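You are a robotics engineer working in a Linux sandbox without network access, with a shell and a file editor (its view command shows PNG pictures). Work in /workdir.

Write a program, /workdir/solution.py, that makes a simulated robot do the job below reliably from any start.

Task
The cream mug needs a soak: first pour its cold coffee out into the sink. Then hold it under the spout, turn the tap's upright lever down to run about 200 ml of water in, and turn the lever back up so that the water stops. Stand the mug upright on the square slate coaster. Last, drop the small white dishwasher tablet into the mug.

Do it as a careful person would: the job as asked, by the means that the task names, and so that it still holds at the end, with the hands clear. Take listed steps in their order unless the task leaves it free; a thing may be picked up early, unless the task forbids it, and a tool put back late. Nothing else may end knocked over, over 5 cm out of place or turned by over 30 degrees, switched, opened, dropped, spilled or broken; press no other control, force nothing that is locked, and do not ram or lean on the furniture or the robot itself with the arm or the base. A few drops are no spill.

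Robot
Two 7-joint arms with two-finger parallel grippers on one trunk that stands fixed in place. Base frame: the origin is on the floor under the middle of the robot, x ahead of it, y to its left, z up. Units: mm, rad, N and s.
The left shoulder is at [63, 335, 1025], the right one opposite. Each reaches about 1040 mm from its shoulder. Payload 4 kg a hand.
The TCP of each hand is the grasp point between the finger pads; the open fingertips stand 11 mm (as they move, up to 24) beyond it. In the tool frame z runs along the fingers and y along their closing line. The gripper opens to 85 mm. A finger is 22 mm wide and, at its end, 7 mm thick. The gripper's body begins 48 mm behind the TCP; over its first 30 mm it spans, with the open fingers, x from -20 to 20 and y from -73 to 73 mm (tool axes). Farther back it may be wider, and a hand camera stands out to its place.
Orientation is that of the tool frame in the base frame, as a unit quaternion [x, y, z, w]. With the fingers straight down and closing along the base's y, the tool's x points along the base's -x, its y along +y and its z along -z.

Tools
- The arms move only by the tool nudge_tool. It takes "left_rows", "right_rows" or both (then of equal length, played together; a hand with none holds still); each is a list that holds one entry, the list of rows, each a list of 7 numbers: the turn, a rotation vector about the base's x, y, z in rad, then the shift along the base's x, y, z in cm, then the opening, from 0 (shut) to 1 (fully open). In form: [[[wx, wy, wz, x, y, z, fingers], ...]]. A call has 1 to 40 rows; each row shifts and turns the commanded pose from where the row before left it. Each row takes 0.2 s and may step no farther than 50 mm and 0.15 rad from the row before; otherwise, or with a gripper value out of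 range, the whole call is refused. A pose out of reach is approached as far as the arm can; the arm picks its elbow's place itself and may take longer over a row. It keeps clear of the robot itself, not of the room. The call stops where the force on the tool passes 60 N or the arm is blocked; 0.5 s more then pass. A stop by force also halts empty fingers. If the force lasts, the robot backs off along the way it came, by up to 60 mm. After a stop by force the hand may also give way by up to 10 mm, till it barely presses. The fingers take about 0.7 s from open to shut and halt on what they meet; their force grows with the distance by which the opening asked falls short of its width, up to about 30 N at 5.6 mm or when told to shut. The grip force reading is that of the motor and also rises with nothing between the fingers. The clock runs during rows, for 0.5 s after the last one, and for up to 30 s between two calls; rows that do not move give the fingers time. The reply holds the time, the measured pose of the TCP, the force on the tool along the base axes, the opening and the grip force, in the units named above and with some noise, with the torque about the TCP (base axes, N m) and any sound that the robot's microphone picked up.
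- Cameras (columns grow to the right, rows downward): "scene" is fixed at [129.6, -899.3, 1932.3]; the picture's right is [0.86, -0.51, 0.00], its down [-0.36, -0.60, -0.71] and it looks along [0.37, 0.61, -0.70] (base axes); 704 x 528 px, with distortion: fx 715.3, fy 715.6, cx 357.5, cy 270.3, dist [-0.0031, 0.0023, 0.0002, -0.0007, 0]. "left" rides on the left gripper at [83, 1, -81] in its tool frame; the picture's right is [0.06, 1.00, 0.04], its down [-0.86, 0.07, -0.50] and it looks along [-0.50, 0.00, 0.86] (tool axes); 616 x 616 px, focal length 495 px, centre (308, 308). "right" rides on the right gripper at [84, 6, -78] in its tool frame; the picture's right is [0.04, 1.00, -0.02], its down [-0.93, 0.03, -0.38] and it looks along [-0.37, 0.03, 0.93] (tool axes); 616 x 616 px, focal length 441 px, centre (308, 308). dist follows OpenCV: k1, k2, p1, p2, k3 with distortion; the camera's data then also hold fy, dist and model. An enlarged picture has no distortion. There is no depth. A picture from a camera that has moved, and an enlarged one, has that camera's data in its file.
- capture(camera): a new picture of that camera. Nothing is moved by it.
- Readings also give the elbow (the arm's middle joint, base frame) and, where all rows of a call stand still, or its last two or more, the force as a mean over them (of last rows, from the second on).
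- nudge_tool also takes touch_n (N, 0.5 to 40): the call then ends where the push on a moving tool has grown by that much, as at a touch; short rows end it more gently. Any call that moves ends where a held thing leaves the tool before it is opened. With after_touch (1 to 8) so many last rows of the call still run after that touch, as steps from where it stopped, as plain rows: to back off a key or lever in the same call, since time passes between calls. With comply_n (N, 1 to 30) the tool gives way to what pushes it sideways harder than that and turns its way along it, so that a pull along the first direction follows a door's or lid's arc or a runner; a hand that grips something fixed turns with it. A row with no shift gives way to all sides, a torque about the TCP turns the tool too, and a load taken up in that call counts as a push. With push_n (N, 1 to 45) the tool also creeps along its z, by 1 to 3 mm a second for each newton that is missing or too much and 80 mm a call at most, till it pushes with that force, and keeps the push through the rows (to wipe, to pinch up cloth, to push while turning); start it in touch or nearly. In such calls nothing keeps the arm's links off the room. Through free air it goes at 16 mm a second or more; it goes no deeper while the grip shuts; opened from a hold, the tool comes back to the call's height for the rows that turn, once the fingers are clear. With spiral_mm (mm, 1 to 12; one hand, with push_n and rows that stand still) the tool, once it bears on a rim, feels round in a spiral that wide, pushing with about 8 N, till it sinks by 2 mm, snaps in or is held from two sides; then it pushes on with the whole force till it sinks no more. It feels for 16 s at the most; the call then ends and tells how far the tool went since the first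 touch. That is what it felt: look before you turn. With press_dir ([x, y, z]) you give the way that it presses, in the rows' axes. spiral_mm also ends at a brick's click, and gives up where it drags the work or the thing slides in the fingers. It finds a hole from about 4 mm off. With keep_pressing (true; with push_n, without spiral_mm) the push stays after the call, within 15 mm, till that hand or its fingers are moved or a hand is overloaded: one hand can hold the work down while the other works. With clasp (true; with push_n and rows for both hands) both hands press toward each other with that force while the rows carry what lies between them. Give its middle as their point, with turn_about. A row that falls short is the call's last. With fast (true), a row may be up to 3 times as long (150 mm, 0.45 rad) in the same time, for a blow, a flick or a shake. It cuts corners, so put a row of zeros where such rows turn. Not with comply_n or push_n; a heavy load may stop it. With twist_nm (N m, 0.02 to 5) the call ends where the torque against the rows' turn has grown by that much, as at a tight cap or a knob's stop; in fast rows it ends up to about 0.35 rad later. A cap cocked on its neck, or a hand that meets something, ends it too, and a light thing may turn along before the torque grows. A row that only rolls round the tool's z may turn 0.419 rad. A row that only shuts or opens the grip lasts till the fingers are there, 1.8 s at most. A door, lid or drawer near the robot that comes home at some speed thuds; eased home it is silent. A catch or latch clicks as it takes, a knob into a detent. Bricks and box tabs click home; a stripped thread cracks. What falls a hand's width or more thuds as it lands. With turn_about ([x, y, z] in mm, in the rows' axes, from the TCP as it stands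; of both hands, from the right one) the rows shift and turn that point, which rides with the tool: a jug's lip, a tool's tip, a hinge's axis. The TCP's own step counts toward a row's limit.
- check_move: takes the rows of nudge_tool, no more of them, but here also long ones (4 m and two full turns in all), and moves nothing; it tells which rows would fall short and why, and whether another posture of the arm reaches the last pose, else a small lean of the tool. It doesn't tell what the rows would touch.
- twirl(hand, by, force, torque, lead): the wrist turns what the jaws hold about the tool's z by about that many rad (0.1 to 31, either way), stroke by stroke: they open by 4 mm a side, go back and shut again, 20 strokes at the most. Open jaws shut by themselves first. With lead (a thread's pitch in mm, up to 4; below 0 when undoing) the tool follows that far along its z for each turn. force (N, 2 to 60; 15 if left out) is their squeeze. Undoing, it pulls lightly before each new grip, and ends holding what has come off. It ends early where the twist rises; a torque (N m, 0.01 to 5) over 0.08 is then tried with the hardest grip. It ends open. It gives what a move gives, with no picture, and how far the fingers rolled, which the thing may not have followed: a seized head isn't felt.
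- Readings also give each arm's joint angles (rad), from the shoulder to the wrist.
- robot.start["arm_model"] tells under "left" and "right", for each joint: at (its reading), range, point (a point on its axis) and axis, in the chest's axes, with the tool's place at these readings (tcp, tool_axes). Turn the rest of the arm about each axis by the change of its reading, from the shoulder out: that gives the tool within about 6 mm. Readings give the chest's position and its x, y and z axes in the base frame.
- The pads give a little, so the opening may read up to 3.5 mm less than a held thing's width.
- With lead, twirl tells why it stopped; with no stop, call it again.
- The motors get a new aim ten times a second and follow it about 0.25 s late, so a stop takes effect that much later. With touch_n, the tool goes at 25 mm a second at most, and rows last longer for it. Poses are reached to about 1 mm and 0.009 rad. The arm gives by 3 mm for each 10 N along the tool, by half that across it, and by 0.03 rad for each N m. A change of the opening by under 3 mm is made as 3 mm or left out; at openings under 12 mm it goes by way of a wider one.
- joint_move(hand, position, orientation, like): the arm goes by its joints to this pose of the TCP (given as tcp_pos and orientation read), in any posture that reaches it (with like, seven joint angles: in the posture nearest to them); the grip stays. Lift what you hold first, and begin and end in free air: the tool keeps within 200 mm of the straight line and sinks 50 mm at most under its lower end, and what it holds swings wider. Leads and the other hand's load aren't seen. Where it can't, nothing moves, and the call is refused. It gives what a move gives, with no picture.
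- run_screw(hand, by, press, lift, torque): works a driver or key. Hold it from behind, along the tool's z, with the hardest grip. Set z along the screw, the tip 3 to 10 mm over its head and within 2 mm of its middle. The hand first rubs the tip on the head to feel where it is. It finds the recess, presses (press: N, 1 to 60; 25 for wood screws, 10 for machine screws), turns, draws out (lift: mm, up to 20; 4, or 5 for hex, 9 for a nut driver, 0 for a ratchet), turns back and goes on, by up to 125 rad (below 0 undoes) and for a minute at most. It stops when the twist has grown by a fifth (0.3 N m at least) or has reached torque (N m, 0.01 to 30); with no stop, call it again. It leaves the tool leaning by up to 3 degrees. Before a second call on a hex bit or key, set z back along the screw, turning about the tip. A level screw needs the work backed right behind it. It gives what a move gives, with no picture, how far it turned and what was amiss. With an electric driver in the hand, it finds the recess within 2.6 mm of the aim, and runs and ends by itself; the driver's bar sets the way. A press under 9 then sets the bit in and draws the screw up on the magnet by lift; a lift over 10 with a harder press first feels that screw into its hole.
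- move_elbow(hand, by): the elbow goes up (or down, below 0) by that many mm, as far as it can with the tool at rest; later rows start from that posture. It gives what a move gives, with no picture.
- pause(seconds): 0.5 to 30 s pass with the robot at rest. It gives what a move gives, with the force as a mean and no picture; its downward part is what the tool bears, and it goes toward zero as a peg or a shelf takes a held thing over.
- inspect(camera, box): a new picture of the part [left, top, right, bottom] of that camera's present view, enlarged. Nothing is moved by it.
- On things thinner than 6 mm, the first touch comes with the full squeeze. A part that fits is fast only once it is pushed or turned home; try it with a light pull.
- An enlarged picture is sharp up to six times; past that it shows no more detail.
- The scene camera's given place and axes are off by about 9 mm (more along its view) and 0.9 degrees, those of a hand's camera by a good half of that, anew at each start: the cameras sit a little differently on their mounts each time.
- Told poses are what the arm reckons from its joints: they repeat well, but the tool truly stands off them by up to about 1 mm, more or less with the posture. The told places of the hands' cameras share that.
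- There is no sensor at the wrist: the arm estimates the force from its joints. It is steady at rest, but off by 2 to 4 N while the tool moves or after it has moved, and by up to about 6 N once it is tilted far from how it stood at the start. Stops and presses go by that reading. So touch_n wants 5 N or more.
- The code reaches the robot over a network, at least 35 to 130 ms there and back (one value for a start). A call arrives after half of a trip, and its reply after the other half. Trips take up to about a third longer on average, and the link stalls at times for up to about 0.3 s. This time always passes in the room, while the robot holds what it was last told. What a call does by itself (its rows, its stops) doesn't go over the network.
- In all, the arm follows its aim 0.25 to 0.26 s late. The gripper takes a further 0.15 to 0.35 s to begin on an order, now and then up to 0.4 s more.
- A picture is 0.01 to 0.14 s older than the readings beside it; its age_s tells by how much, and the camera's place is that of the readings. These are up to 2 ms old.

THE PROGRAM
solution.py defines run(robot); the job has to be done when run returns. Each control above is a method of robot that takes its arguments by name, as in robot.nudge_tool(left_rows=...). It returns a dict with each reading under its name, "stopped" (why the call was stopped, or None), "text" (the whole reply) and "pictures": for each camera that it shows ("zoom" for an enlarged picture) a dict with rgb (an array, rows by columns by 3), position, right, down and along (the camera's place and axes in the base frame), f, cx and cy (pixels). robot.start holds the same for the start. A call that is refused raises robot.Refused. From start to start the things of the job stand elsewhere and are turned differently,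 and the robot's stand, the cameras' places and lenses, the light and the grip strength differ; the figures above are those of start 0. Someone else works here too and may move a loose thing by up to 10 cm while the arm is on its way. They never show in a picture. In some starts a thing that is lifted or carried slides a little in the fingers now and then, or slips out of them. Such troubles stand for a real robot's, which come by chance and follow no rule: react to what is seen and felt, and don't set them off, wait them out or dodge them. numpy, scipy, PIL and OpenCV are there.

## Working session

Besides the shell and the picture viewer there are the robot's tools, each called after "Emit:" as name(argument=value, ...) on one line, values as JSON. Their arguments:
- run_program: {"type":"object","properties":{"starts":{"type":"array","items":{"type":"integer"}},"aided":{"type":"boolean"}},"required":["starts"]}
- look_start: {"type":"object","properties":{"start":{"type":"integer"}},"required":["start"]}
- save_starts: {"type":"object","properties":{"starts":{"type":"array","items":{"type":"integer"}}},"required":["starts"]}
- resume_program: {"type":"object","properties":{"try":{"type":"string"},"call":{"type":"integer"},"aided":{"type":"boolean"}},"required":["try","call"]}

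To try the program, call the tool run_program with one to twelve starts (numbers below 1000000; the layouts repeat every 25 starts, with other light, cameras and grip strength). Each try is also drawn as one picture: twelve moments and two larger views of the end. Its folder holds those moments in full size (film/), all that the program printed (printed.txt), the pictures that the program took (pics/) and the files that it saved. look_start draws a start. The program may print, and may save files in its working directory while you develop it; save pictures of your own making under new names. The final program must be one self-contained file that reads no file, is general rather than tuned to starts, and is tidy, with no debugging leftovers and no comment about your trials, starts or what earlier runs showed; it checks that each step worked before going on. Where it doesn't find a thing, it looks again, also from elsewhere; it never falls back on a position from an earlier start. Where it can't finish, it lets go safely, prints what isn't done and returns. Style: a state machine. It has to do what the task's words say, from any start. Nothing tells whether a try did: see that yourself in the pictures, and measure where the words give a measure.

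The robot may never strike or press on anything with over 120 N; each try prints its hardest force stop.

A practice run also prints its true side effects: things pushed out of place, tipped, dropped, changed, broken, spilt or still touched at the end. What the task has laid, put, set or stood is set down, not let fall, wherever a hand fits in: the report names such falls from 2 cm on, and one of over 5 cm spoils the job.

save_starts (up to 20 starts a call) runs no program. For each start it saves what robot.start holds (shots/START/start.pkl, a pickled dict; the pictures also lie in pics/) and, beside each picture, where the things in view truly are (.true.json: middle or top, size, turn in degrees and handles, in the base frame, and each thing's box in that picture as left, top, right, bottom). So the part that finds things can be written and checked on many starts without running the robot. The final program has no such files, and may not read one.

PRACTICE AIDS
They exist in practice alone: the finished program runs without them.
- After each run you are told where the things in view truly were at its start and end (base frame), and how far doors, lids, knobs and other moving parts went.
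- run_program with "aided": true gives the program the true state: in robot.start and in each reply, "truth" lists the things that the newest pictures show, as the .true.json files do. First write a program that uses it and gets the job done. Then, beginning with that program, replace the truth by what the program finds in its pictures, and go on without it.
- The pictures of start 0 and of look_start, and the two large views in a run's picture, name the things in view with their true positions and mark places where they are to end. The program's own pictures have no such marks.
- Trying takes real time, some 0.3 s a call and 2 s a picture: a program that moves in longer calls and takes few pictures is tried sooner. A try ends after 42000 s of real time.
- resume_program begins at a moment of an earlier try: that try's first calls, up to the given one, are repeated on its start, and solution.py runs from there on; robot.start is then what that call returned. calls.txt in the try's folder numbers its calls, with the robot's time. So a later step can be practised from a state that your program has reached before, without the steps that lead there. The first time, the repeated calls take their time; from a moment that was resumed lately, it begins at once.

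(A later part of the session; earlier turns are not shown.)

```bash
cd /workdir/dev && cat p1_base.py p2_arm.py
```

```text
"""Soak the mug: pour its coffee out, run in 200 ml of water, stand it on the coaster, add the tablet.

Units are mm, rad, N and s. A pose is the array (x, y, z, azimuth, pitch, roll) of a TCP in the
base frame: the fingers point along the azimuth and dip by the pitch, and with no roll the hand
camera is on top. The job itself is the state machine in class Job, at the end of the file.
"""
import itertools
import time
from dataclasses import dataclass, replace
from enum import Enum, auto

import cv2
import numpy as np
from scipy import ndimage
from scipy.spatial.transform import Rotation

DEG = np.pi / 180
UP = np.array([0.0, 0.0, 1.0])
HANDS = ("left", "right")
FULL_OPENING = 85.0


class Setback(Exception):
    """A step did not work as planned."""


# ---------------------------------------------------------------------------------- geometry

def norm(v):
    return np.linalg.norm(v, axis=-1)


def unit(v):
    return v / np.maximum(norm(v), 1e-9)[..., None]


def wrap(angle):
    return (angle + np.pi) % (2 * np.pi) - np.pi


def rotation(vector):
    return cv2.Rodrigues(np.asarray(vector, float))[0]


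def turn_between(axes_from, axes_to):
    return Rotation.from_matrix(axes_to @ np.swapaxes(axes_from, -1, -2)).as_rotvec()


def heading(azimuth):
    return np.stack([np.cos(azimuth), np.sin(azimuth), np.zeros_like(azimuth)], -1)


def azimuth_of(v):
    return np.arctan2(v[..., 1], v[..., 0])


def combinations(*values):
    """Every combination of the given values, as one array for each argument."""
    return np.array(list(itertools.product(*values)), float).T


def make_pose(position, azimuth, pitch, roll=0.0):
    position = np.asarray(position, float)
    return np.stack(np.broadcast_arrays(*np.moveaxis(position, -1, 0), azimuth, pitch, roll), -1)


def tool_axes(pose):
    """The tool's x, y and z axes as the columns of a matrix."""
    ahead, pitch, roll = heading(pose[..., 3]), pose[..., 4:5], pose[..., 5:6]
    z = ahead * np.cos(pitch) - UP * np.sin(pitch)
    x = ahead * np.sin(pitch) + UP * np.cos(pitch)
    y = np.cross(z, x)
    return np.stack([x * np.cos(roll) + y * np.sin(roll), y * np.cos(roll) - x * np.sin(roll), z], -1)


def moved(pose, shift=0.0, back=0.0, roll=0.0):
    """The pose shifted in the base frame, drawn back along the fingers and rolled about them."""
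    pose = np.array(pose, float)
    pose[..., :3] += shift - back * tool_axes(pose)[..., 2]
    pose[..., 5] += roll
    return pose


def from_tool(pose, points):
    return pose[..., None, :3] + points @ np.swapaxes(tool_axes(pose), -1, -2)


def box_distance(points, low, high):
    outside = np.maximum(np.asarray(low) - points, points - np.asarray(high))
    return norm(np.maximum(outside, 0)) + np.minimum(outside.max(-1), 0)


def post_distance(points, top, radius):
    """Distance to an upright cylinder, given by the middle of its top."""
    side, above = norm(points[..., :2] - top[:2]) - radius, points[..., 2] - top[2]
    return np.hypot(np.maximum(side, 0), np.maximum(above, 0)) + np.minimum(np.maximum(side, above), 0)


def ball_gap(balls, others):
    """The least gap between two sets of balls (x, y, z, radius)."""
    a, b = balls[..., :, None, :], others[..., None, :, :]
    return (norm(a[..., :3] - b[..., :3]) - a[..., 3] - b[..., 3]).min((-1, -2))


# ------------------------------------------------------------------------------ the workplace

@dataclass
class Kitchen:
    """The sink's frame: from the bowl's middle at worktop height, u to the wall, v to the left.

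    The constants are the proportions of the fittings at scale 1; place, turn and scale are measured.
    """
    origin: np.ndarray
    yaw: float
    scale: float

    FRONT, WALL = -318.0, 310.0
    BOWL_HALF, BOWL_CORNER, BOWL_DEPTH = (185.0, 168.0), 45.0, 170.0
    OUTLET = (43.0, 0.0, 235.0)
    COLUMN_U, ARCH_Z, TUBE = 233.0, 270.0, 12.0
    LEVER_PIVOT, LEVER_GRIP = (233.0, -64.5, 53.0), (233.0, -64.5, 138.0)
    FIXED_BOXES = (
        ((-60, -3000, 520), (400, 3000, 2000)),     # wall cupboards
        ((-365, -3000, -2000), (400, 3000, -260)),  # fronts
        ((-365, -3000, -260), (-300, 3000, -50)),   # their handles
        ((100, 290, 0), (400, 3000, 420)),          # soap and board
        ((-230, 620, 0), (400, 3000, 200)),         # pot
        ((-170, -3000, 0), (400, -900, 240)),       # toaster
        ((210, -80, 0), (256, 160, 75)),            # tap body and plug
    )

    @property
    def top(self):
        return self.origin[2]

    @property
    def axes(self):
        return rotation(UP * self.yaw)

    def point(self, uvz):
        return self.origin + self.scale * np.asarray(uvz, float) @ self.axes.T

    def local(self, points):
        return (points - self.origin) @ self.axes / self.scale

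    def clearance(self, points):
        """Distance from the points to the furniture and the tap (without its lever)."""
        p = self.local(points)
        u, v, z = np.moveaxis(p, -1, 0)
        core = np.array(self.BOWL_HALF) - self.BOWL_CORNER
        in_bowl = self.BOWL_CORNER - box_distance(p[..., :2], -core, core)
        aside = np.maximum(np.maximum(in_bowl + 0.08 * np.minimum(z, 0), self.FRONT - u), 0)
        worktop = np.where(aside > 0, np.hypot(aside, np.maximum(z, 0)), z)
        bend = (self.COLUMN_U - self.OUTLET[0]) / 2
        across = u - self.OUTLET[0] - bend
        ring = np.hypot(across, np.maximum(z - self.ARCH_Z, 0)) - bend
        under = np.where(across < 0, np.maximum(self.OUTLET[2] - z, 0), 0)
        gaps = [worktop, z + self.BOWL_DEPTH, self.WALL - u, np.sqrt(ring ** 2 + v ** 2 + under ** 2) - self.TUBE]
        gaps += [box_distance(p, low, high) for low, high in self.FIXED_BOXES]
        return self.scale * np.min(gaps, 0)


@dataclass
class Mug:
    foot: np.ndarray    # middle of its underside
    handle: float       # azimuth
    scale: float

    RADIUS, BORE, HEIGHT, FLOOR = 39.0, 35.0, 95.0, 6.0
    HANDLE = ((46, 78), (60, 78), (71, 66), (72, 50), (64, 33), (48, 24))   # out from the axis, up

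    @property
    def rim(self):
        return self.foot + UP * self.HEIGHT * self.scale

    @property
    def radius(self):
        return self.RADIUS * self.scale

    def handle_points(self, azimuth):
        """The handle's middle line, from the foot, for any array of azimuths."""
        out, up = self.scale * np.array(self.HANDLE, float).T
        return heading(np.asarray(azimuth))[..., None, :] * out[:, None] + UP * up[:, None]

    def posts(self):
        return [(self.rim, self.radius), (self.rim + self.scale * (60 * heading(self.handle) - 10 * UP), 18.0)]


@dataclass
class Block:
    """A box that lies flat on the worktop."""
    top: np.ndarray     # middle of its upper face
    yaw: float          # azimuth of its first side
    size: np.ndarray

    def posts(self):
        return [(self.top, norm(self.size[:2]) / 2)]


COASTER_SIZE = np.array([98.0, 98.0, 6.0])
TABLET_SIZE = np.array([26.0, 36.0, 16.0])


@dataclass
class Obstacles:
    kitchen: Kitchen
    posts: list                 # loose things, as upright cylinders (top, radius)
    balls: np.ndarray = None    # the other arm

    def gap(self, balls):
        points = balls[..., :3]
        gaps = [self.kitchen.clearance(points)] + [post_distance(points, *post) for post in self.posts]
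        gap = (np.min(gaps, 0) - balls[..., 3]).min(-1)
        return gap if self.balls is None else np.minimum(gap, ball_gap(balls, self.balls))


# ------------------------------------------------------------------------------------ the arms

def hand_balls(opening):
    """Balls (x, y, z, radius) in the tool frame that cover the hand, but for its fingertips."""
    half = opening / 2
    paired = [(0, half + 7, -12, 12), (0, half + 20, -36, 15), (0, 57, -66, 16), (0, 50, -86, 16),
              (0, 26, -78, 23), (62, 32, -150, 22)]
    single = [(0, 0, -70, 24), (0, 0, -120, 39), (0, 0, -155, 40), (0, 0, -190, 40), (0, 0, -228, 40),
              (0, 0, -266, 46), (-39, 0, -97, 18), (-39, 0, -111, 18), (83, 0, -97, 23), (55, 0, -112, 13),
              (62, 0, -150, 22)]
    return np.array(paired + [(x, -y, z, r) for x, y, z, r in paired] + single, float)


def placed(pose, balls):
    """Balls of the tool frame, taken to the base frame for any array of poses."""
    centres = from_tool(pose, balls[:, :3])
    return np.concatenate([centres, np.broadcast_to(balls[:, 3:], centres.shape[:-1] + (1,))], -1)


class Link:
    """The connection to the robot; keeps the newest readings."""

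    def __init__(self, robot):
        self.robot = robot
        self.readings = dict(robot.start)

    def call(self, control, **arguments):
        try:
            reply = getattr(self.robot, control)(**arguments)
        except self.robot.Refused as refusal:
            raise Setback(f"{control} was refused: {refusal}") from refusal
        self.readings.update(reply)
        return reply

    @property
    def clock(self):
        return self.readings["time_s"]


class Arm:
    """One arm: its kinematics, the planning of its paths, and their execution."""
    UPPER, FORE, HAND = 420.8, 314.4, 309.5
    BRISK, SMOOTH, SLOW = (42.0, 0.13), (24.0, 0.08), (10.0, 0.05)      # most shift and turn in a row

    def __init__(self, link, name):
        self.link, self.name = link, name
        self.side = 1 if name == "left" else -1
        model = link.readings["arm_model"][name]
        chest, axes = np.array(link.readings["chest position"]), np.array(link.readings["chest axes"])
        self.model_angles = np.array(model["at"])
        self.low, self.high = np.array(model["range"]).T
        self.joint_points = chest + np.array(model["point"]) @ axes
        self.joint_axes = unit(np.array(model["axis"]) @ axes)
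        self.model_tcp = chest + np.array(model["tcp"]) @ axes
        self.model_tool = (np.array(model["tool_axes"]) @ axes).T
        self.shoulder = np.append(self.joint_points[0, :2], self.joint_points[1, 2])
        self.attitude = np.array([azimuth_of(self.axes[:, 0] + self.axes[:, 2]), np.arcsin(-self.axes[2, 2]), 0.0])
        self.grip = 1.0
        self.load = np.zeros((0, 4))        # balls of what it holds, in the tool frame

    def reading(self, what):
        return np.array(self.link.readings[f"{self.name}_{what}"], float)

    @property
    def tcp(self):
        return self.reading("tcp_pos")

    @property
    def axes(self):
        return np.clip(Rotation.from_quat(self.reading("orientation")).as_matrix(), -1, 1)

    @property
    def pose(self):
        return np.append(self.tcp, self.attitude)

    @property
    def opening(self):
        return float(self.reading("opening"))

    def bearing(self, position):
        return azimuth_of(position[..., :3] - self.shoulder)

    # Kinematics

    def forward(self, angles):
        """TCP, tool axes, and each joint's point and axis."""
        turn, shift, points, axes = np.eye(3), np.zeros(3), [], []
        for point, axis, change in zip(self.joint_points, self.joint_axes, angles - self.model_angles):
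            points.append(turn @ point + shift)
            axes.append(turn @ axis)
            turn = turn @ rotation(axis * change)
            shift = points[-1] - turn @ point
        return turn @ self.model_tcp + shift, turn @ self.model_tool, np.array(points), np.array(axes)

    def inverse(self, angles, pose, rounds=12):
        """The least change of the joints that gives the pose, as the arm's controller makes it.

        Returns the angles, the elbow's place and the remaining error.
        """
        wanted = tool_axes(pose)
        for _ in range(rounds):
            tcp, tool, points, axes = self.forward(angles)
            error = np.append(pose[:3] - tcp, 300 * turn_between(tool, wanted))
            if norm(error) < 0.3:
                break
            jacobian = np.vstack([np.cross(axes, tcp - points).T, 300 * axes.T])
            step = jacobian.T @ np.linalg.solve(jacobian @ jacobian.T + 40 * np.eye(6), error)
            angles = np.clip(angles + step * min(1, 0.3 / np.abs(step).max()), self.low + 0.03, self.high - 0.03)
        return angles, points[3], norm(error)

    def high_elbow(self, poses):
        """The highest place of the elbow, and the wrist's place, for any array of poses."""
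        wrist = poses[..., :3] - self.HAND * tool_axes(poses)[..., 2]
        span = norm(wrist - self.shoulder)[..., None]
        along = (wrist - self.shoulder) / span
        out = np.clip((self.UPPER ** 2 - self.FORE ** 2 + span ** 2) / (2 * span), -self.UPPER, self.UPPER)
        rise = np.sqrt(self.UPPER ** 2 - out ** 2) * unit(UP - along * along[..., 2:])
        return self.shoulder + out * along + rise, wrist

    def easy_posture(self, pose):
        """Joint angles for the pose with the elbow high and the wrist unwound."""
        elbow, wrist = self.high_elbow(pose)
        bearing = self.bearing(wrist)
        leans = [np.arctan2(v @ heading(bearing), v[2])
                 for v in (elbow - self.shoulder, wrist - elbow, pose[:3] - wrist)]
        swing = bearing * np.sign(self.joint_axes[0, 2])
        seed = np.array([swing, leans[0], 0, leans[1] - leans[0], 0, wrap(leans[2] - leans[1]), 0])
        return self.inverse(seed, pose, 40)[0]

    def balls(self, poses, elbows, opening, load):
        """Balls that cover the arm, its hand and its load."""
        wrist = poses[..., :3] - self.HAND * tool_axes(poses)[..., 2]
        limbs = [(wrist + share * (elbows - wrist), radius)
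                 for share, radius in ((0, 58), (0.2, 48), (0.4, 44), (0.6, 46), (0.8, 52), (1, 66))]
        limbs += [(elbows + share * (self.shoulder - elbows), 56) for share in (0.2, 0.4, 0.6, 0.8)]
        limbs = np.stack([np.concatenate([c, np.full(c.shape[:-1] + (1,), r)], -1) for c, r in limbs], -2)
        return np.concatenate([placed(poses, np.vstack([hand_balls(opening), load])), limbs], -2)

    def present_balls(self):
        return self.balls(self.pose, self.reading("elbow"), self.opening, self.load)

    def planned_balls(self, poses, opening=FULL_OPENING, load=np.zeros((0, 4))):
        return self.balls(poses, self.high_elbow(poses)[0], opening, load)

    def strain(self, poses, obstacles, opening=FULL_OPENING, load=np.zeros((0, 4))):
        """A cost for each pose: 0 if easy, more near the arm's limits or obstacles, inf beyond them."""
        elbow, wrist = self.high_elbow(poses)
        offset = wrist - self.shoulder
        slack = self.UPPER + self.FORE - norm(offset)
        near = np.minimum(norm(offset) - 270, norm(offset[..., :2]) - 130)
        bend = np.arccos(np.clip((unit(wrist - elbow) * unit(poses[..., :3] - wrist)).sum(-1), -1, 1))
        twist = np.abs(wrap(poses[..., 3] - self.bearing(wrist)))
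        able = ((slack > 1.5) & (near > 0) & (bend < 110 * DEG) & (twist < 150 * DEG)
                & (np.abs(self.bearing(wrist)) < 125 * DEG) & (norm(wrist[..., :2]) > 220))
        gap = np.full(slack.shape, -1.0)
        gap[able] = obstacles.gap(self.balls(poses[able], elbow[able], opening, load))
        cost = (0.5 * np.exp(-np.maximum(slack, 0) / 15) + 0.4 * np.exp(-np.maximum(near, 0) / 50)
                + np.exp(-np.maximum(gap, 0) / 12) + 0.4 * (bend / (110 * DEG)) ** 4 + 0.06 * twist ** 2)
        return np.where(gap > 3, cost, np.inf)

    # Paths: a path is a list of legs, a leg an array with the pose after each row

    def leg(self, start, end, pace, swing=False):
        """An eased straight move, or with swing one that circles the shoulder."""
        start, end = (np.concatenate([p[:3], [self.bearing(p) + wrap(p[3] - self.bearing(p))], p[4:]])
                      for p in (start, end))

        def sample(share):
            poses = start + share[:, None] * (end - start)
            if swing:
                radius, bearing = (np.interp(share, (0, 1), ends) for ends in (
                    norm(np.array([start, end])[:, :2] - self.shoulder[:2]), self.bearing(np.array([start, end]))))
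                poses[:, :2] = (self.shoulder + radius[:, None] * heading(bearing))[:, :2]
            return poses

        probe = sample(np.linspace(0, 1, 11))
        axes = tool_axes(probe)
        rows = 10 * max(norm(np.diff(probe[:, :3], axis=0)).max() / pace[0],
                        norm(turn_between(axes[:-1], axes[1:])).max() / pace[1])
        count = int(np.ceil(rows)) + (2 if rows > 0.7 else 1)
        speed = np.minimum(np.minimum(np.arange(1, count + 1), np.arange(count, 0, -1)), 3)
        return sample(np.cumsum(speed) / speed.sum())

    def straight(self, poses, pace, start=None):
        poses = [self.pose if start is None else start, *poses]
        return [self.leg(a, b, pace) for a, b in zip(poses, poses[1:])]

    def rehearse(self, poses):
        """The elbow's places along the poses from the present posture, or None if the arm can't follow."""
        angles, elbows = self.reading("joint angles"), []
        for pose in poses:
            after, elbow, error = self.inverse(angles, pose)
            if error > 2.5 or np.abs(after - angles).max() > 0.7:
                return None
            angles = after
            elbows.append(elbow)
        return np.array(elbows)

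    def detours(self, goal, pace):
        start = self.pose
        yield self.straight([goal], pace)
        for (lift, tuck), swing in itertools.product(
                ((0, 0), (0, 50), (50, 30), (0, 130), (110, 80), (60, 220), (190, 150), (190, 320)), (False, True)):
            height = max(start[2], goal[2]) + lift
            out, back = (moved(p, UP * (height - p[2]) - tuck * heading(self.bearing(p))
                               * np.clip(norm(p[:2] - self.shoulder[:2]) / 400 - 1.1, 0, 1)) for p in (start, goal))
            yield [self.leg(a, b, pace, round_about)
                   for a, b, round_about in ((start, out, False), (out, back, swing), (back, goal, False))
                   if norm(a - b) > 1e-3]

    def route(self, goal, obstacles, then=(), pace=BRISK):
        """A clear path to the goal, from which the arm can go straight on through `then`; or None."""
        opening = max(self.opening, self.grip * FULL_OPENING)
        for path in self.detours(goal, pace):
            poses = np.vstack([self.pose, *path])
            way = np.append(0, np.cumsum(norm(np.diff(poses[:, :3], axis=0))))

            def is_clear(elbows):
                gap = obstacles.gap(self.balls(poses, elbows, opening, self.load))
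                return np.all(gap + 3 > np.minimum(22, np.minimum(gap[0] + way / 8, gap[-1] + (way[-1] - way) / 8)))

            if not is_clear(self.high_elbow(poses)[0]):
                continue
            onward = np.vstack([goal, *self.straight(then, self.BRISK, goal)])
            elbows = self.rehearse(np.vstack([poses, onward]))
            if elbows is None or not is_clear(elbows[:len(poses)]):
                continue
            limbs = self.balls(onward, elbows[len(poses):], opening, self.load)[:, -10:]
            if obstacles.gap(limbs).min() > 3:
                return path
        return None

    # Execution

    def send(self, rows, **options):
        rows = [[*map(float, row), float(self.grip)] for row in rows]
        return self.link.call("nudge_tool", **{f"{self.name}_rows": [rows]}, **options)

    def follow(self, path, aim=None, **options):
        """Runs a path, from the measured pose or else from the given last aim. Returns why it stopped early."""
        calls = []
        for leg in path:
            for part in np.array_split(leg, -(-len(leg) // 38)):
                if calls and len(calls[-1]) + len(part) <= 38:
                    calls[-1] = np.vstack([calls[-1], part])
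                else:
                    calls.append(part)
        for poses in calls:
            position, axes = (self.tcp, self.axes) if aim is None else (aim[:3], tool_axes(aim))
            axes = np.concatenate([axes[None], tool_axes(poses)])
            shifts = np.diff(np.vstack([position, poses[:, :3]]), axis=0)
            stopped = self.send(np.hstack([turn_between(axes[:-1], axes[1:]), shifts / 10]), **options)["stopped"]
            off = norm(poses[:, :3] - self.tcp) + 200 * norm(turn_between(axes[1:], self.axes))
            self.attitude = poses[np.argmin(off) if stopped else -1, 3:].copy()
            if stopped:
                return stopped
            if aim is None and off[-1] > 20:
                return "the hand fell short of its aim"
            aim = None if aim is None else poses[-1]
        return None

    def run(self, path):
        stopped = self.follow(path)
        if stopped:
            raise Setback(f"the {self.name} arm stopped: {stopped}")

    def go(self, *poses, pace=SMOOTH):
        self.run(self.straight(poses, pace))

    def feel(self, pose, force):
        """Moves slowly toward the pose; returns why it ended early, as at a touch."""
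        return self.follow(self.straight([pose], (4.0, 0.03)), touch_n=force)

    def set_opening(self, width):
        self.grip = float(np.clip(width / FULL_OPENING, 0, 1))
        self.send(np.zeros((1, 6)))
        return self.opening

    def raise_elbow(self, tolerance=50):
        sag = self.high_elbow(self.pose)[0][2] - self.reading("elbow")[2]
        if sag > tolerance:
            self.link.call("move_elbow", hand=self.name, by=float(sag))
        return sag > tolerance

    def unwind(self, pose):
        """Goes by the joints to a pose in free air, in its easy posture."""
        posture = self.easy_posture(pose)
        if np.abs(posture - self.reading("joint angles")).max() < 0.6 and norm(pose[:3] - self.tcp) < 10:
            return
        reply = self.link.call("joint_move", hand=self.name, position=pose[:3].tolist(), like=posture.tolist(),
                               orientation=Rotation.from_matrix(tool_axes(pose)).as_quat().tolist())
        if reply["stopped"]:
            raise Setback(f"the {self.name} arm stopped: {reply['stopped']}")
        self.attitude = pose[3:].copy()
```

```bash
cd /workdir/dev && cat p4_plan.py
```

```text
# ------------------------------------------------------------------------------------ planning

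GRIP_DEPTH = 28.0       # from the mug's rim down to the TCP
STAND_OFF = 70.0        # from a grip back to the pose of the last look
LIFT = 38.0
LEVER_OPENING = 32.0
LEVER_ANGLE = 26 * DEG


def mug_lead(pitch):
    """How far the mug's axis lies ahead of the TCP; the flattest grip is the one for a long reach."""
    return np.where(pitch < 15 * DEG, 7.0, 3.0)


def mug_grip(mug, foot, azimuth, pitch):
    """The pose that holds the mug by its body when its foot is at the given place."""
    return make_pose(foot + UP * (Mug.HEIGHT * mug.scale - GRIP_DEPTH) - mug_lead(pitch) * heading(azimuth),
                     azimuth, pitch)


def mug_balls(mug, pitch, handle):
    """Balls in the tool frame that cover the held mug; handle is its azimuth from the hand's."""
    grip = mug_grip(mug, np.zeros(3), 0.0, pitch)
    ring = (mug.radius - 8) * heading(np.arange(8) * np.pi / 4)
    centres = np.vstack([ring + 8 * UP, ring + mug.rim - mug.foot - 8 * UP, mug.handle_points(handle)])
    return np.column_stack([(centres - grip[:3]) @ tool_axes(grip), np.full(len(centres), 9.0)])


def lever_pose(kitchen, grip, aim, angle):
    """The grip on the lever carried round its pivot by `aim`, with the pads flat on a rod that leans by `angle`."""
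    axis = -kitchen.axes[:, 1]
    spoke = kitchen.point(Kitchen.LEVER_GRIP) - kitchen.point(Kitchen.LEVER_PIVOT)
    rod = rotation(axis * angle)[:, 2] @ tool_axes(grip)
    return moved(grip, rotation(axis * aim) @ spoke - spoke, roll=np.arctan2(rod[..., 1], rod[..., 0]))


def best(costs, count):
    """The indices of the lowest finite costs, in order."""
    order = np.argsort(costs, axis=None, kind="stable")[:count]
    return [np.unravel_index(i, costs.shape) for i in order if np.isfinite(costs.flat[i])]


def lever_grips(arm, obstacles):
    """Poses that hold the lever, with their costs.

    The lever can be stiffer than the pads' friction, so the hand comes in from the side
    as far as it can: then the pads' faces pull and push.
    """
    kitchen = obstacles.kitchen
    slant, pitch, lead = combinations(np.arange(22, 57, 3) * DEG, np.arange(0, 46, 5) * DEG, (6, 11))
    grips = make_pose(kitchen.point(Kitchen.LEVER_GRIP), kitchen.yaw + slant, pitch)
    grips = moved(grips, back=lead[:, None])
    with_stream = replace(obstacles, posts=obstacles.posts + [(kitchen.point(Kitchen.OUTLET), 12.0)])
    costs = (arm.strain(grips, obstacles, LEVER_OPENING)
             + arm.strain(lever_pose(kitchen, grips, LEVER_ANGLE, LEVER_ANGLE), with_stream, 12.0) / 2
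             + arm.strain(moved(grips, back=STAND_OFF), obstacles, LEVER_OPENING) / 4
             + (np.maximum(45 * DEG - slant, 0) / (18 * DEG)) ** 2 + 0.4 * pitch + 0.03 * (lead - 6))
    keep = [i for i, in best(costs, 60)]
    return grips[keep], costs[keep]


def tap_setups(holder, turner, mug, pitch, obstacles, grips, grip_costs):
    """(cost, pose that holds the mug under the spout, the other hand's grip on the lever), best first."""
    kitchen = obstacles.kitchen
    outlet = kitchen.point(Kitchen.OUTLET)
    turn, height, short = combinations(np.arange(-60, 61, 10) * DEG, (0, -25, -45), (0, 8, 15, 21))
    azimuth = holder.bearing(outlet) + turn
    feet = outlet + UP * (kitchen.top + height - outlet[2])[:, None] - short[:, None] * heading(azimuth)
    holds = mug_grip(mug, feet, azimuth, pitch)
    load = mug_balls(mug, pitch, 0.0)
    hold_costs = holder.strain(holds, obstacles, load=load) + ((short - 4) / 18) ** 2 - height / 400
    keep = [i for i, in best(hold_costs, 40)]
    if not keep or not len(grips):
        return []
    holding = holder.planned_balls(holds[keep], load=load)[:, None]
    gap = np.min([ball_gap(holding, turner.planned_balls(poses, LEVER_OPENING)[None]) for poses in (
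        grips, lever_pose(kitchen, grips, LEVER_ANGLE, LEVER_ANGLE), moved(grips, back=STAND_OFF))], 0)
    costs = np.where(gap > 15, hold_costs[keep, None] + grip_costs + 3 * np.exp(-np.maximum(gap, 0) / 20), np.inf)
    return [(costs[i, j], holds[keep[i]], grips[j]) for i, j in best(costs, 200)]


def pours(arm, mug, pitch, handle, obstacles):
    """(cost, upright pose over the bowl, roll that empties the mug), best first."""
    kitchen = obstacles.kitchen
    u, v, z, turn = combinations((-90, -50, -10), (-40, 10), (70, 90, 115), np.arange(-45, 46, 15) * DEG)
    places = kitchen.point(np.column_stack([u, v, z]))
    poses = make_pose(places, arm.bearing(places) + turn, pitch)
    load = mug_balls(mug, pitch, handle)
    full = np.arccos((np.cos(116 * DEG) - np.sin(pitch) ** 2) / np.cos(pitch) ** 2)
    rolls = (full, -full)
    costs = np.array([np.max([arm.strain(moved(poses, roll=roll * share), obstacles, load=load)
                              for share in (0, 0.35, 0.7, 1)], 0) + z / 200 + np.abs(u + 40) / 400
                      + 0.2 * (roll * np.sin(handle) < 0) for roll in rolls])
    return [(costs[i, j], poses[j], rolls[i]) for i, j in best(costs, 40)]


class Contents(Enum):
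    COFFEE = auto()
    NOTHING = auto()
    WATER = auto()


class MugPlan:
    """The cheapest chain of grips that takes the mug over the bowl, under the spout and to the coaster.

    A grip is a hand, a pitch and the handle's direction in the hand. Where no one grip serves,
    the mug is stood on a free spot and taken anew. Only where the two hands can't reach spout
    and lever at once does it stand in the bowl to be filled.
    """
    PITCHES = {10 * DEG: 0.25, 20 * DEG: 0.0, 30 * DEG: 0.05, 45 * DEG: 0.15, 60 * DEG: 0.15, 75 * DEG: 0.15,
               90 * DEG: 0.15}
    TURNS = np.arange(36) * 10 * DEG
    HERE, COASTER, BOWL, FIRST_FREE = range(4)
    PICK_COST, BOWL_COST = 1.5, 20.0

    def __init__(self, arms, mug, coaster, obstacles):
        self.arms, self.mug = arms, mug
        self.grips = list(itertools.product(HANDS, self.PITCHES))
        kitchen = obstacles.kitchen
        bowl = kitchen.point((Kitchen.OUTLET[0] + 5, 0, -Kitchen.BOWL_DEPTH))
        self.spots = np.array([mug.foot, coaster.top, bowl, *self.free_spots(mug, coaster, obstacles)])
        handles = self.spots[:, None, None] + mug.handle_points(self.TURNS)
        room = obstacles.gap(np.concatenate([handles, np.full(handles.shape[:-1] + (1,), 7.0)], -1))
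        room = np.minimum(room, np.minimum(np.roll(room, 1, 1), np.roll(room, -1, 1)))
        # Tables run over grip, spot, the handle's azimuth there, and its direction in the hand.
        self.take = self.grip_costs(obstacles)
        self.put = self.take + np.where(room > 6, 0, np.inf)[None, :, :, None]

        levers = {hand: lever_grips(arms[hand], obstacles) for hand in HANDS}
        self.levers, self.setups = levers, {}
        pour, fill = np.full((2, len(self.grips), 1), np.inf)
        for g, (hand, pitch) in enumerate(self.grips):
            if pitch < 35 * DEG:
                other = HANDS[1 - HANDS.index(hand)]
                self.setups[g] = tap_setups(arms[hand], arms[other], mug, pitch, obstacles, *levers[other])
                fill[g] = min((way[0] for way in self.setups[g]), default=np.inf)
                pour[g] = min((way[0] for way in pours(arms[hand], mug, pitch, 0.0, obstacles)), default=np.inf)

        self.direct, self.held, self.standing = {}, {}, {}
        self.solve(Contents.WATER, np.full((len(self.grips), len(self.TURNS)), np.inf), {self.COASTER: 0.0})
        from_bowl = self.standing_costs(self.held[Contents.WATER])[self.BOWL]
        self.solve(Contents.NOTHING, fill + self.held[Contents.WATER], {self.BOWL: self.BOWL_COST + from_bowl})
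        self.solve(Contents.COFFEE, pour + self.held[Contents.NOTHING], {})

    @staticmethod
    def free_spots(mug, coaster, obstacles):
        u, v = combinations((-245, -185, -125, -65, -5), (-470, -400, -330, -270, 270, 340))
        spots = obstacles.kitchen.point(np.column_stack([u, v, 0 * u]))
        gaps = [norm(spots[:, :2] - top[:2]) - radius for top, radius in obstacles.posts + coaster.posts()]
        return spots[np.min(gaps, 0) > mug.radius + 30]

    def grip_costs(self, obstacles):
        count = len(self.TURNS)
        hand_turn = (np.arange(count)[:, None] - np.arange(count)) % count
        tips = [(0, y, z, 10) for y in (-47, 47) for z in (-8, 4)]
        table = []
        for hand, pitch in self.grips:
            arm = self.arms[hand]
            poses = mug_grip(self.mug, self.spots[:, None], self.TURNS, pitch)
            reach = np.max([arm.strain(p, obstacles) for p in (
                poses, moved(poses, back=STAND_OFF), moved(poses, UP * LIFT))], 0)
            grip = mug_grip(self.mug, np.zeros(3), 0.0, pitch)
            hand_way = np.vstack([placed(moved(grip, back=back), np.vstack([hand_balls(FULL_OPENING), tips]))
                                  for back in (0, 20, 40)])
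            handles = self.mug.handle_points(self.TURNS)
            gap = ball_gap(np.concatenate([handles, np.full(handles.shape[:-1] + (1,), 7.0)], -1), hand_way)
            in_hand = np.where(gap > 5, 0.6 * np.exp(-np.maximum(gap, 0) / 8), np.inf)
            table.append(reach[:, hand_turn] + in_hand + self.PITCHES[pitch])
        return np.array(table) / 2

    def standing_costs(self, held):
        return (self.take + held[:, None, None, :]).min((0, 3)) + self.PICK_COST

    def solve(self, contents, direct, ends):
        """Costs to go with these contents, from those of acting at once and of the spots that end the stage."""
        standing = np.full((len(self.spots), len(self.TURNS)), np.inf)
        for spot, cost in ends.items():
            standing[spot] = cost
        for _ in range(4):
            held = np.minimum(direct, (self.put + standing[None, :, :, None]).min((1, 2)))
            standing[self.FIRST_FREE:] = self.standing_costs(held)[self.FIRST_FREE:]
        self.direct[contents], self.held[contents], self.standing[contents] = direct, held, standing

    def picks(self, contents):
        """(grip, handle's direction in the hand, hand's azimuth) for taking the mug where it is, best first."""
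        handle = int(np.argmin(np.abs(wrap(self.TURNS - self.mug.handle))))
        costs = self.take[:, self.HERE, handle] + self.held[contents]
        return [(g, turn, self.TURNS[handle] - self.TURNS[turn]) for g, turn in best(costs, 12)]

    def can_act(self, contents, grip, turn):
        """Whether to pour or fill with this grip, rather than change it."""
        direct = self.direct[contents][grip, turn]
        return np.isfinite(direct) and direct <= self.held[contents][grip, turn] + 0.5

    def puts(self, contents, grip, turn):
        """(spot, hand's azimuth) for standing the held mug down, best first."""
        costs = self.put[grip, :, :, turn] + self.standing[contents]
        return [(spot, self.TURNS[handle] - self.TURNS[turn]) for spot, handle in best(costs, 25)]

    def refuges(self, grip, turn):
        """The same for any free spot, whatever is to follow."""
        costs = self.put[grip, self.FIRST_FREE:, :, turn]
        return [(spot + self.FIRST_FREE, self.TURNS[handle] - self.TURNS[turn]) for spot, handle in best(costs, 25)]


def tablet_grips(tablet):
    """Poses that pinch the tablet with the fingertips just off the worktop, and the widths that they meet."""
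    quarter, pitch = combinations(range(4), np.array([90, 75, 60, 45, 32]) * DEG)
    azimuth = tablet.yaw + quarter * np.pi / 2
    lowest = 23.5 * np.sin(pitch) + 10 * np.cos(pitch)
    ahead = 13 * np.cos(pitch) - 4 * np.sin(2 * pitch)
    places = tablet.top + UP * (lowest + 3.5 - tablet.size[2])[:, None] - ahead[:, None] * heading(azimuth)
    return make_pose(places, azimuth, pitch), np.where(quarter % 2, tablet.size[0], tablet.size[1])


def views(arm, camera, target, distance, pitch, obstacles, azimuth=None):
    """(cost, pose) from which the hand's camera looks at the target about as asked, best first."""
    turn, tilt, stretch = combinations(np.arange(-75, 76, 15) * DEG, np.arange(10, 71, 10) * DEG, (0.85, 1, 1.2, 1.5))
    poses = make_pose(np.zeros((len(turn), 3)), arm.bearing(target) + turn, tilt)
    sight = camera.position + (distance * stretch)[:, None] * camera.axes[:, 2]
    poses[:, :3] = target - (tool_axes(poses) @ sight[..., None])[..., 0]
    costs = arm.strain(poses, obstacles) + 2 * (tilt - pitch) ** 2 + 4 * np.log(stretch) ** 2
    costs += 0 if azimuth is None else 0.6 * wrap(poses[:, 3] - azimuth) ** 2
    roomy = (obstacles.gap(arm.planned_balls(poses)) > 45) & (poses[:, 2] > obstacles.kitchen.top + 150)
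    return [(costs[i], poses[i]) for i, in best(np.where(roomy, costs, np.inf), 10)]
```

```bash
cd /workdir/dev && sed -n 1,380p p5_job.py
```

```text
# ------------------------------------------------------------------------------------- the tap

WATER_ML, WATER_LEAST, WATER_MOST = 200.0, 182.0, 232.0
ML_PER_NEWTON = 1000 / 9.81


class Lever:
    """The tap's lever in a hand's grip. Logs its angle over time, since the flow goes with the angle."""
    ROW_S, DELAY_S, STEP = 0.2, 0.25, 5 * DEG

    def __init__(self, arm, kitchen):
        self.arm, self.kitchen = arm, kitchen
        self.idle_force = arm.reading("wrist_force")
        self.grip = self.aimed = arm.pose
        self.aim, self.lag, self.drag = 0.0, 0.0, 0.0
        self.log = []

    def seize(self, angle):
        """Shuts the fingers on the rod, which leans by this angle, and gives way to any side load."""
        width = self.arm.set_opening(0)
        across = self.arm.axes[:, 1]
        load = (self.arm.reading("wrist_force") - self.idle_force) @ across
        if abs(load) > 6:
            self.arm.send([np.append(np.zeros(3), 0.015 * load * across)] + [np.zeros(6)])
        self.aimed = self.arm.pose
        self.grip = self.aimed - (lever_pose(self.kitchen, self.aimed, angle, 0.0) - self.aimed)
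        self.grip[5], self.aim = 0.0, angle
        return 6 < width < 19

    @property
    def angle(self):
        spoke = np.subtract(Kitchen.LEVER_GRIP, Kitchen.LEVER_PIVOT) * self.kitchen.scale
        spoke = spoke + (self.arm.tcp - self.grip[:3]) @ self.kitchen.axes
        return np.arctan2(-spoke[0], spoke[2])

    @property
    def force(self):
        return abs((self.arm.reading("wrist_force") - self.idle_force) @ self.kitchen.axes[:, 0])

    def swing(self, aim):
        """Carries the aim round the pivot; the arm gives under the load, so the lever lags behind."""
        before = self.angle
        aims = np.linspace(self.aim, aim, int(np.ceil(abs(aim - self.aim) / self.STEP + 1e-6)) + 1)

        def angles():
            return np.maximum(np.clip(before, aims - self.lag, aims + self.lag), 0)

        poses = np.array([lever_pose(self.kitchen, self.grip, *pair) for pair in zip(aims, angles())])[1:]
        stopped = self.arm.follow([poses], aim=self.aimed)
        if stopped:
            self.aim, self.aimed = self.angle, self.arm.pose
            raise Setback(f"the lever hand stopped: {stopped}")
        self.aim, self.aimed = aim, poses[-1]
        if aim > before + 2 * DEG:
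            self.lag, self.drag = np.clip(aim - self.angle, 0, 10 * DEG), self.force
        times = self.arm.link.clock - 0.5 + self.DELAY_S - self.ROW_S * np.arange(len(aims))[::-1]
        self.log += list(zip(times, angles()))

    def swept(self, until):
        """The lever's angle summed over time, in rad s."""
        times, angles = np.array(self.log + [(max(until, self.log[-1][0]), self.log[-1][1])]).T
        return np.sum(np.diff(times) * (angles[1:] + angles[:-1]) / 2)

    def closing_sweep(self):
        """What a closing that begins now will add to that sum."""
        speed = self.STEP / self.ROW_S
        return self.angle * (0.1 + self.DELAY_S + (self.aim - self.angle + self.lag + self.angle / 2) / speed)

    def open(self, angle):
        if not self.log:
            self.swing(11 * DEG)
        self.swing(angle + self.lag)

    def shut(self):
        """Pushes the lever up against its stop, then takes the load off."""
        self.swing(-self.lag - 2 * DEG)
        for _ in range(6):
            if self.angle < -3.5 * DEG or (self.angle < DEG and self.force > self.drag + 12) or self.force > 46:
                break
            self.swing(self.aim - 2 * DEG)
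        self.swing(self.angle)


# ------------------------------------------------------------------------------------- the job

@dataclass
class Hold:
    """The mug in a hand: the plan's grip, and where the mug was last seen in the tool frame."""
    arm: Arm
    grip: int
    turn: int
    planned_pitch: float
    rim: np.ndarray
    axis: np.ndarray
    bias: float = 0.0       # of the seen tilt, known from when the mug still stood

    @property
    def pitch(self):
        """The hand's pitch that has the mug upright."""
        return np.arctan2(-self.axis[2], self.axis[0]) - self.bias

    def corrected(self, pose):
        """The pose that has the mug where the planned pose would have had it."""
        rim = pose[:3] + mug_lead(self.planned_pitch) * heading(pose[3]) + GRIP_DEPTH * UP
        pose = make_pose(rim, pose[3], self.pitch)
        return moved(pose, -tool_axes(pose) @ self.rim)

    @property
    def is_poor(self):
        rim = tool_axes(make_pose(np.zeros(3), 0.0, self.pitch)) @ self.rim
        return rim[2] < 12 or rim[0] > 15 or abs(self.pitch - self.planned_pitch) > 14 * DEG


class State(Enum):
    SURVEY = auto()
    PICK_MUG = auto()
    CARRY_MUG = auto()
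    POUR = auto()
    FILL = auto()
    FILL_STANDING = auto()
    SET_DOWN = auto()
    CHECK_MUG = auto()
    PICK_TABLET = auto()
    DROP_TABLET = auto()
    RECOVER = auto()
    DONE = auto()


class Job:
    """Each state is a method of that name, which does its step, checks it and returns the next state."""
    MOST_STEPS, MOST_SETBACKS = 90, 12

    def __init__(self, robot):
        self.link = Link(robot)
        self.arms = {hand: Arm(self.link, hand) for hand in HANDS}
        self.eyes = Eyes(self.link, self.arms)
        self.kitchen = self.mug = self.coaster = self.tablet = None
        self.clutter = []
        self.surveyed = False
        self.parked = set()
        self.plan = self.hold = self.lever = None
        self.tablet_hold = None             # the arm, and the tablet's middle in its tool frame
        self.contents, self.water = Contents.COFFEE, 0.0
        self.flow = 100.0                   # ml/s for each rad of the lever, until it is measured
        self.tap_hand = None                # the hand that opened the tap, until it is seen shut
        self.on_coaster = self.tablet_dropped = self.tablet_in = False

    def run(self):
        state, setbacks = State.SURVEY, 0
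        try:
            for _ in range(self.MOST_STEPS):
                if state is State.DONE or setbacks > self.MOST_SETBACKS:
                    break
                print(f"{self.link.clock:6.1f} s  {state.name}")
                try:
                    state = getattr(self, state.name.lower())()
                except Setback as setback:
                    print(f"          {setback}")
                    state, setbacks = State.RECOVER, setbacks + 1
        finally:
            self.finish()

    # Moving about

    def other(self, arm):
        return self.arms[HANDS[1 - HANDS.index(arm.name)]]

    def obstacles(self, arm=None, without=()):
        loose = [self.mug if self.hold is None else None,
                 None if self.tablet_hold or self.tablet_dropped else self.tablet]
        posts = [post for thing in loose if thing and not any(thing is x for x in without) for post in thing.posts()]
        return Obstacles(self.kitchen, self.clutter + posts, arm and self.other(arm).present_balls())

    def park_pose(self, arm):
        bearing = arm.side * np.clip(arm.side * self.kitchen.yaw + 50 * DEG, 25 * DEG, 90 * DEG)
        place = arm.shoulder + 400 * heading(bearing)
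        return make_pose((place[0], place[1], self.kitchen.top + 330), bearing, 60 * DEG)

    def park(self, arm):
        if arm.name in self.parked:
            return
        pose = self.park_pose(arm)
        path = arm.route(pose, self.obstacles(arm))
        if path is None and arm.raise_elbow(10):
            path = arm.route(pose, self.obstacles(arm))
        if path is None:
            # Else get high and near the shoulder in any attitude; from there the joints may swing freely.
            bearing = arm.bearing(arm.tcp)
            for radius, pitch in itertools.product((430, 520, 600), (arm.pose[4], 50 * DEG, 25 * DEG)):
                place = np.append((arm.shoulder + radius * heading(bearing))[:2], pose[2])
                path = path or arm.route(make_pose(place, arm.pose[3], pitch), self.obstacles(arm))
        if path is None:
            raise Setback(f"no clear way back for the {arm.name} arm")
        arm.run(path)
        arm.unwind(pose)
        self.parked.add(arm.name)

    def travel(self, options, aim, alone=True):
        """Takes the first of the options (arm, goal, poses to follow it, tag) with a clear way; returns its tag."""
        options = list(options)
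        for fresh in (False, True):
            prepared = set()
            for arm, goal, then, tag in options:
                if arm.name not in prepared:
                    prepared.add(arm.name)
                    if alone:
                        self.park(self.other(arm))
                    if fresh and arm.grip > 0:
                        self.park(arm)
                    arm.raise_elbow(10 if fresh else 70)
                pace = Arm.SMOOTH if arm.grip == 0 else Arm.BRISK
                path = arm.route(goal, self.obstacles(arm), then, pace)
                if path is not None:
                    self.parked.discard(arm.name)
                    arm.run(path)
                    return tag
        raise Setback(f"found no clear way {aim}")

    def look_at(self, target, distance, pitch, azimuth=None, hands=HANDS):
        """A picture of the target by the camera of whichever free hand gets the better view."""
        options = [(cost + 0.3 * (hand in self.parked), self.arms[hand], pose) for hand in hands
                   for cost, pose in views(self.arms[hand], self.eyes.mounts[hand], target, distance, pitch,
                                           self.obstacles(), azimuth)]
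        options.sort(key=lambda option: option[0])
        arm = self.travel(((arm, pose, (), arm) for _, arm, pose in options), "to a viewpoint")
        return self.eyes.snap(arm.name)

    def scan(self, stations):
        """Pictures of the worktop beside the sink; a station is (u, v, distance, pitch, azimuth from u)."""
        return [self.look_at(self.kitchen.point((u, v, 0)), distance, pitch * DEG, self.kitchen.yaw + turn * DEG)
                for u, v, distance, pitch, turn in stations]

    def search(self, find, name):
        """Looks for a thing all over the worktop, from other places each time, until it is found."""
        for stations in (((-60, -360, 470, 45, -30), (-80, -540, 470, 45, 10)),
                         ((60, -380, 400, 35, 25), (-170, -360, 400, 55, 0), (-120, -620, 400, 45, -40))):
            thing = find(self.scan(stations) + [self.eyes.snap("scene")])
            if thing:
                return thing
        raise Setback(f"the {name} is not to be seen")

    def hover_pose(self, arm, near):
        """Where to stop for a look on the way to the pose near a thing."""
        inward = -heading(arm.bearing(near))
        poses = np.array([moved(near, 50 * np.cos(near[4]) * UP, back=80), moved(near, 70 * UP + 60 * inward),
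                          moved(near, 70 * UP), moved(near, 30 * UP + 40 * inward), near])
        return poses[np.argmin(np.minimum(arm.strain(poses, self.obstacles()), [9, 9, 9, 9, 5]) + np.arange(5) / 4)]

    def withdraw(self, arm):
        """Draws the open hand back from between things."""
        near = moved(arm.pose, back=STAND_OFF)
        for pose in (near, moved(near, -40 * heading(arm.bearing(near))), moved(arm.pose, 40 * UP)):
            if arm.rehearse(arm.straight([pose], Arm.SMOOTH)[0]) is not None:
                return arm.go(pose, pace=(18.0, 0.1))

    # States

    def survey(self):
        self.kitchen = self.spot_sink()
        for arm in self.arms.values():
            arm.unwind(self.park_pose(arm))
            self.parked.add(arm.name)
        pictures = []
        for turn in (0, 25):
            for hand in HANDS:
                azimuth = self.kitchen.yaw - self.arms[hand].side * (20 + turn) * DEG
                pictures.append(self.look_at(self.kitchen.point((10, 0, 0)), 560, 30 * DEG, azimuth, [hand]))
                self.eyes.calibrate(hand, pictures[-1])
            kitchen = self.eyes.measure_kitchen(pictures, self.kitchen)
            if kitchen:
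                break
        else:
            raise Setback("the hand cameras don't confirm the sink")
        self.kitchen = kitchen
        self.clutter = likely_clutter(kitchen)
        pictures = self.scan(((-10, -360, 480, 40, 15), (-80, -560, 480, 45, -30))) + [self.eyes.snap("scene")]
        self.clutter = find_clutter(pictures, kitchen)
        self.mug = self.locate(find_mug, "mug", pictures)
        self.coaster = self.locate(find_coaster, "coaster", pictures)
        self.tablet = find_tablet(pictures, kitchen, mug=self.mug)
        self.surveyed = True
        return State.PICK_MUG

    def locate(self, find, name, pictures=(), near=None):
        """Finds a thing near its last place, else anywhere in these pictures, else by a new search."""
        def attempt(shots, hint=None):
            return find(shots, self.kitchen, hint, self.mug) if shots else None

        return (near and attempt(pictures, near)) or attempt(pictures) or self.search(attempt, name)

    def pick_mug(self):
        self.mug = self.mug or self.locate(find_mug, "mug")
        self.plan = MugPlan(self.arms, self.mug, self.coaster, self.obstacles(without=[self.mug]))

        def options():
            for grip, turn, azimuth in self.plan.picks(self.contents):
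                hand, pitch = self.plan.grips[grip]
                pose = mug_grip(self.mug, self.mug.foot, azimuth, pitch)
                near = moved(pose, back=STAND_OFF)
                yield (self.arms[hand], self.hover_pose(self.arms[hand], near), (near, pose, moved(pose, LIFT * UP)),
                       (self.arms[hand], grip, turn, azimuth, pitch))

        arm, grip, turn, azimuth, pitch = self.travel(options(), "to the mug")
        planned, hover = self.mug, arm.pose
        for close in (False, True):
            self.mug = find_mug([self.eyes.snap(arm.name)], self.kitchen, self.mug)
            if not self.mug or norm((self.mug.foot - planned.foot)[:2]) > 14 \
                    or abs(wrap(self.mug.handle - planned.handle)) > 12 * DEG:
                print("          the mug is not as it was seen before")
                if close:
                    arm.go(hover)
                return State.PICK_MUG
            pose = mug_grip(self.mug, self.mug.foot, azimuth, pitch)
            arm.go(moved(pose, back=52 if close else STAND_OFF))
        if arm.feel(pose, 10):
            raise Setback("the hand met something on its way round the mug")
        width = arm.set_opening(0)
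        if abs(width - 2 * self.mug.radius) > 5:
            arm.set_opening(FULL_OPENING)
            raise Setback(f"the fingers shut to {width:.0f} mm, which is not the mug's width")
        self.hold = Hold(arm, grip, turn, pitch, (self.mug.rim - arm.tcp) @ arm.axes, UP @ arm.axes)
        arm.load = mug_balls(self.mug, pitch, self.mug.handle - azimuth)
        upright = self.hold.pitch
        self.watch_hold()
        self.hold.bias = np.clip(self.hold.pitch - upright, -3 * DEG, 3 * DEG)
        arm.go(moved(pose, LIFT * UP), pace=Arm.SLOW)
        return State.CARRY_MUG

    def has_mug(self):
        return self.hold.arm.grip == 0 and self.hold.arm.opening > 2 * self.mug.radius - 12

    def watch_hold(self):
        """Sees how the mug sits in the fingers now; returns the picture and the mug's rim and axis in it."""
        if not self.has_mug():
            raise Setback("the mug has left the fingers")
        arm, hold = self.hold.arm, self.hold
        picture = self.eyes.snap(arm.name)
        rim, axis = arm.tcp + arm.axes @ hold.rim, arm.axes @ hold.axis
        rim, axis = find_held_rim(picture, self.mug, rim, axis, arm.axes[:, 1]) or (rim, axis)
        hold.rim, hold.axis = (rim - arm.tcp) @ arm.axes, axis @ arm.axes
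        return picture, rim, axis

    def carry_mug(self):
        self.watch_hold()
        if self.hold.is_poor or not self.plan.can_act(self.contents, self.hold.grip, self.hold.turn):
            return State.SET_DOWN
        return State.POUR if self.contents is Contents.COFFEE else State.FILL

    def pour(self):
        hold, arm = self.hold, self.hold.arm
        ways = [(make_pose(pose[:3], pose[3], hold.pitch), roll) for _, pose, roll in
                pours(arm, self.mug, hold.pitch, MugPlan.TURNS[hold.turn], self.obstacles())]
        pose, roll = self.travel(((arm, pose, (moved(pose, roll=roll), pose), (pose, roll)) for pose, roll in ways),
                                 "over the bowl")
        arm.go(moved(pose, roll=roll), pace=(10.0, 0.075))
        self.link.call("pause", seconds=2.5)
        arm.go(pose, pace=Arm.BRISK)
        picture, rim, axis = self.watch_hold()
        if holds_coffee(picture, self.mug, rim, axis):
            raise Setback("there is still coffee in the mug")
        self.contents, self.water = Contents.NOTHING, 0.0
        return State.CARRY_MUG

    def take_lever(self, arm, grips, alone):
        """Goes to the lever, sees just where it is, and grips it."""
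        def options():
            for grip in grips:
                pulled = lever_pose(self.kitchen, grip, LEVER_ANGLE, LEVER_ANGLE)
                near = moved(grip, back=STAND_OFF)
                yield arm, self.hover_pose(arm, near), (near, grip, pulled, grip), grip

        if abs(arm.opening - LEVER_OPENING) > 5:
            arm.set_opening(LEVER_OPENING)
        grip = self.travel(options(), "to the lever", alone)
        pictures = [self.eyes.snap(arm.name)]
        arm.go(moved(grip, back=STAND_OFF))
        seen = find_lever(pictures + [self.eyes.snap(arm.name)], self.kitchen)
        if not seen:
            raise Setback("the lever is not to be seen")
        shift, angle = seen
```

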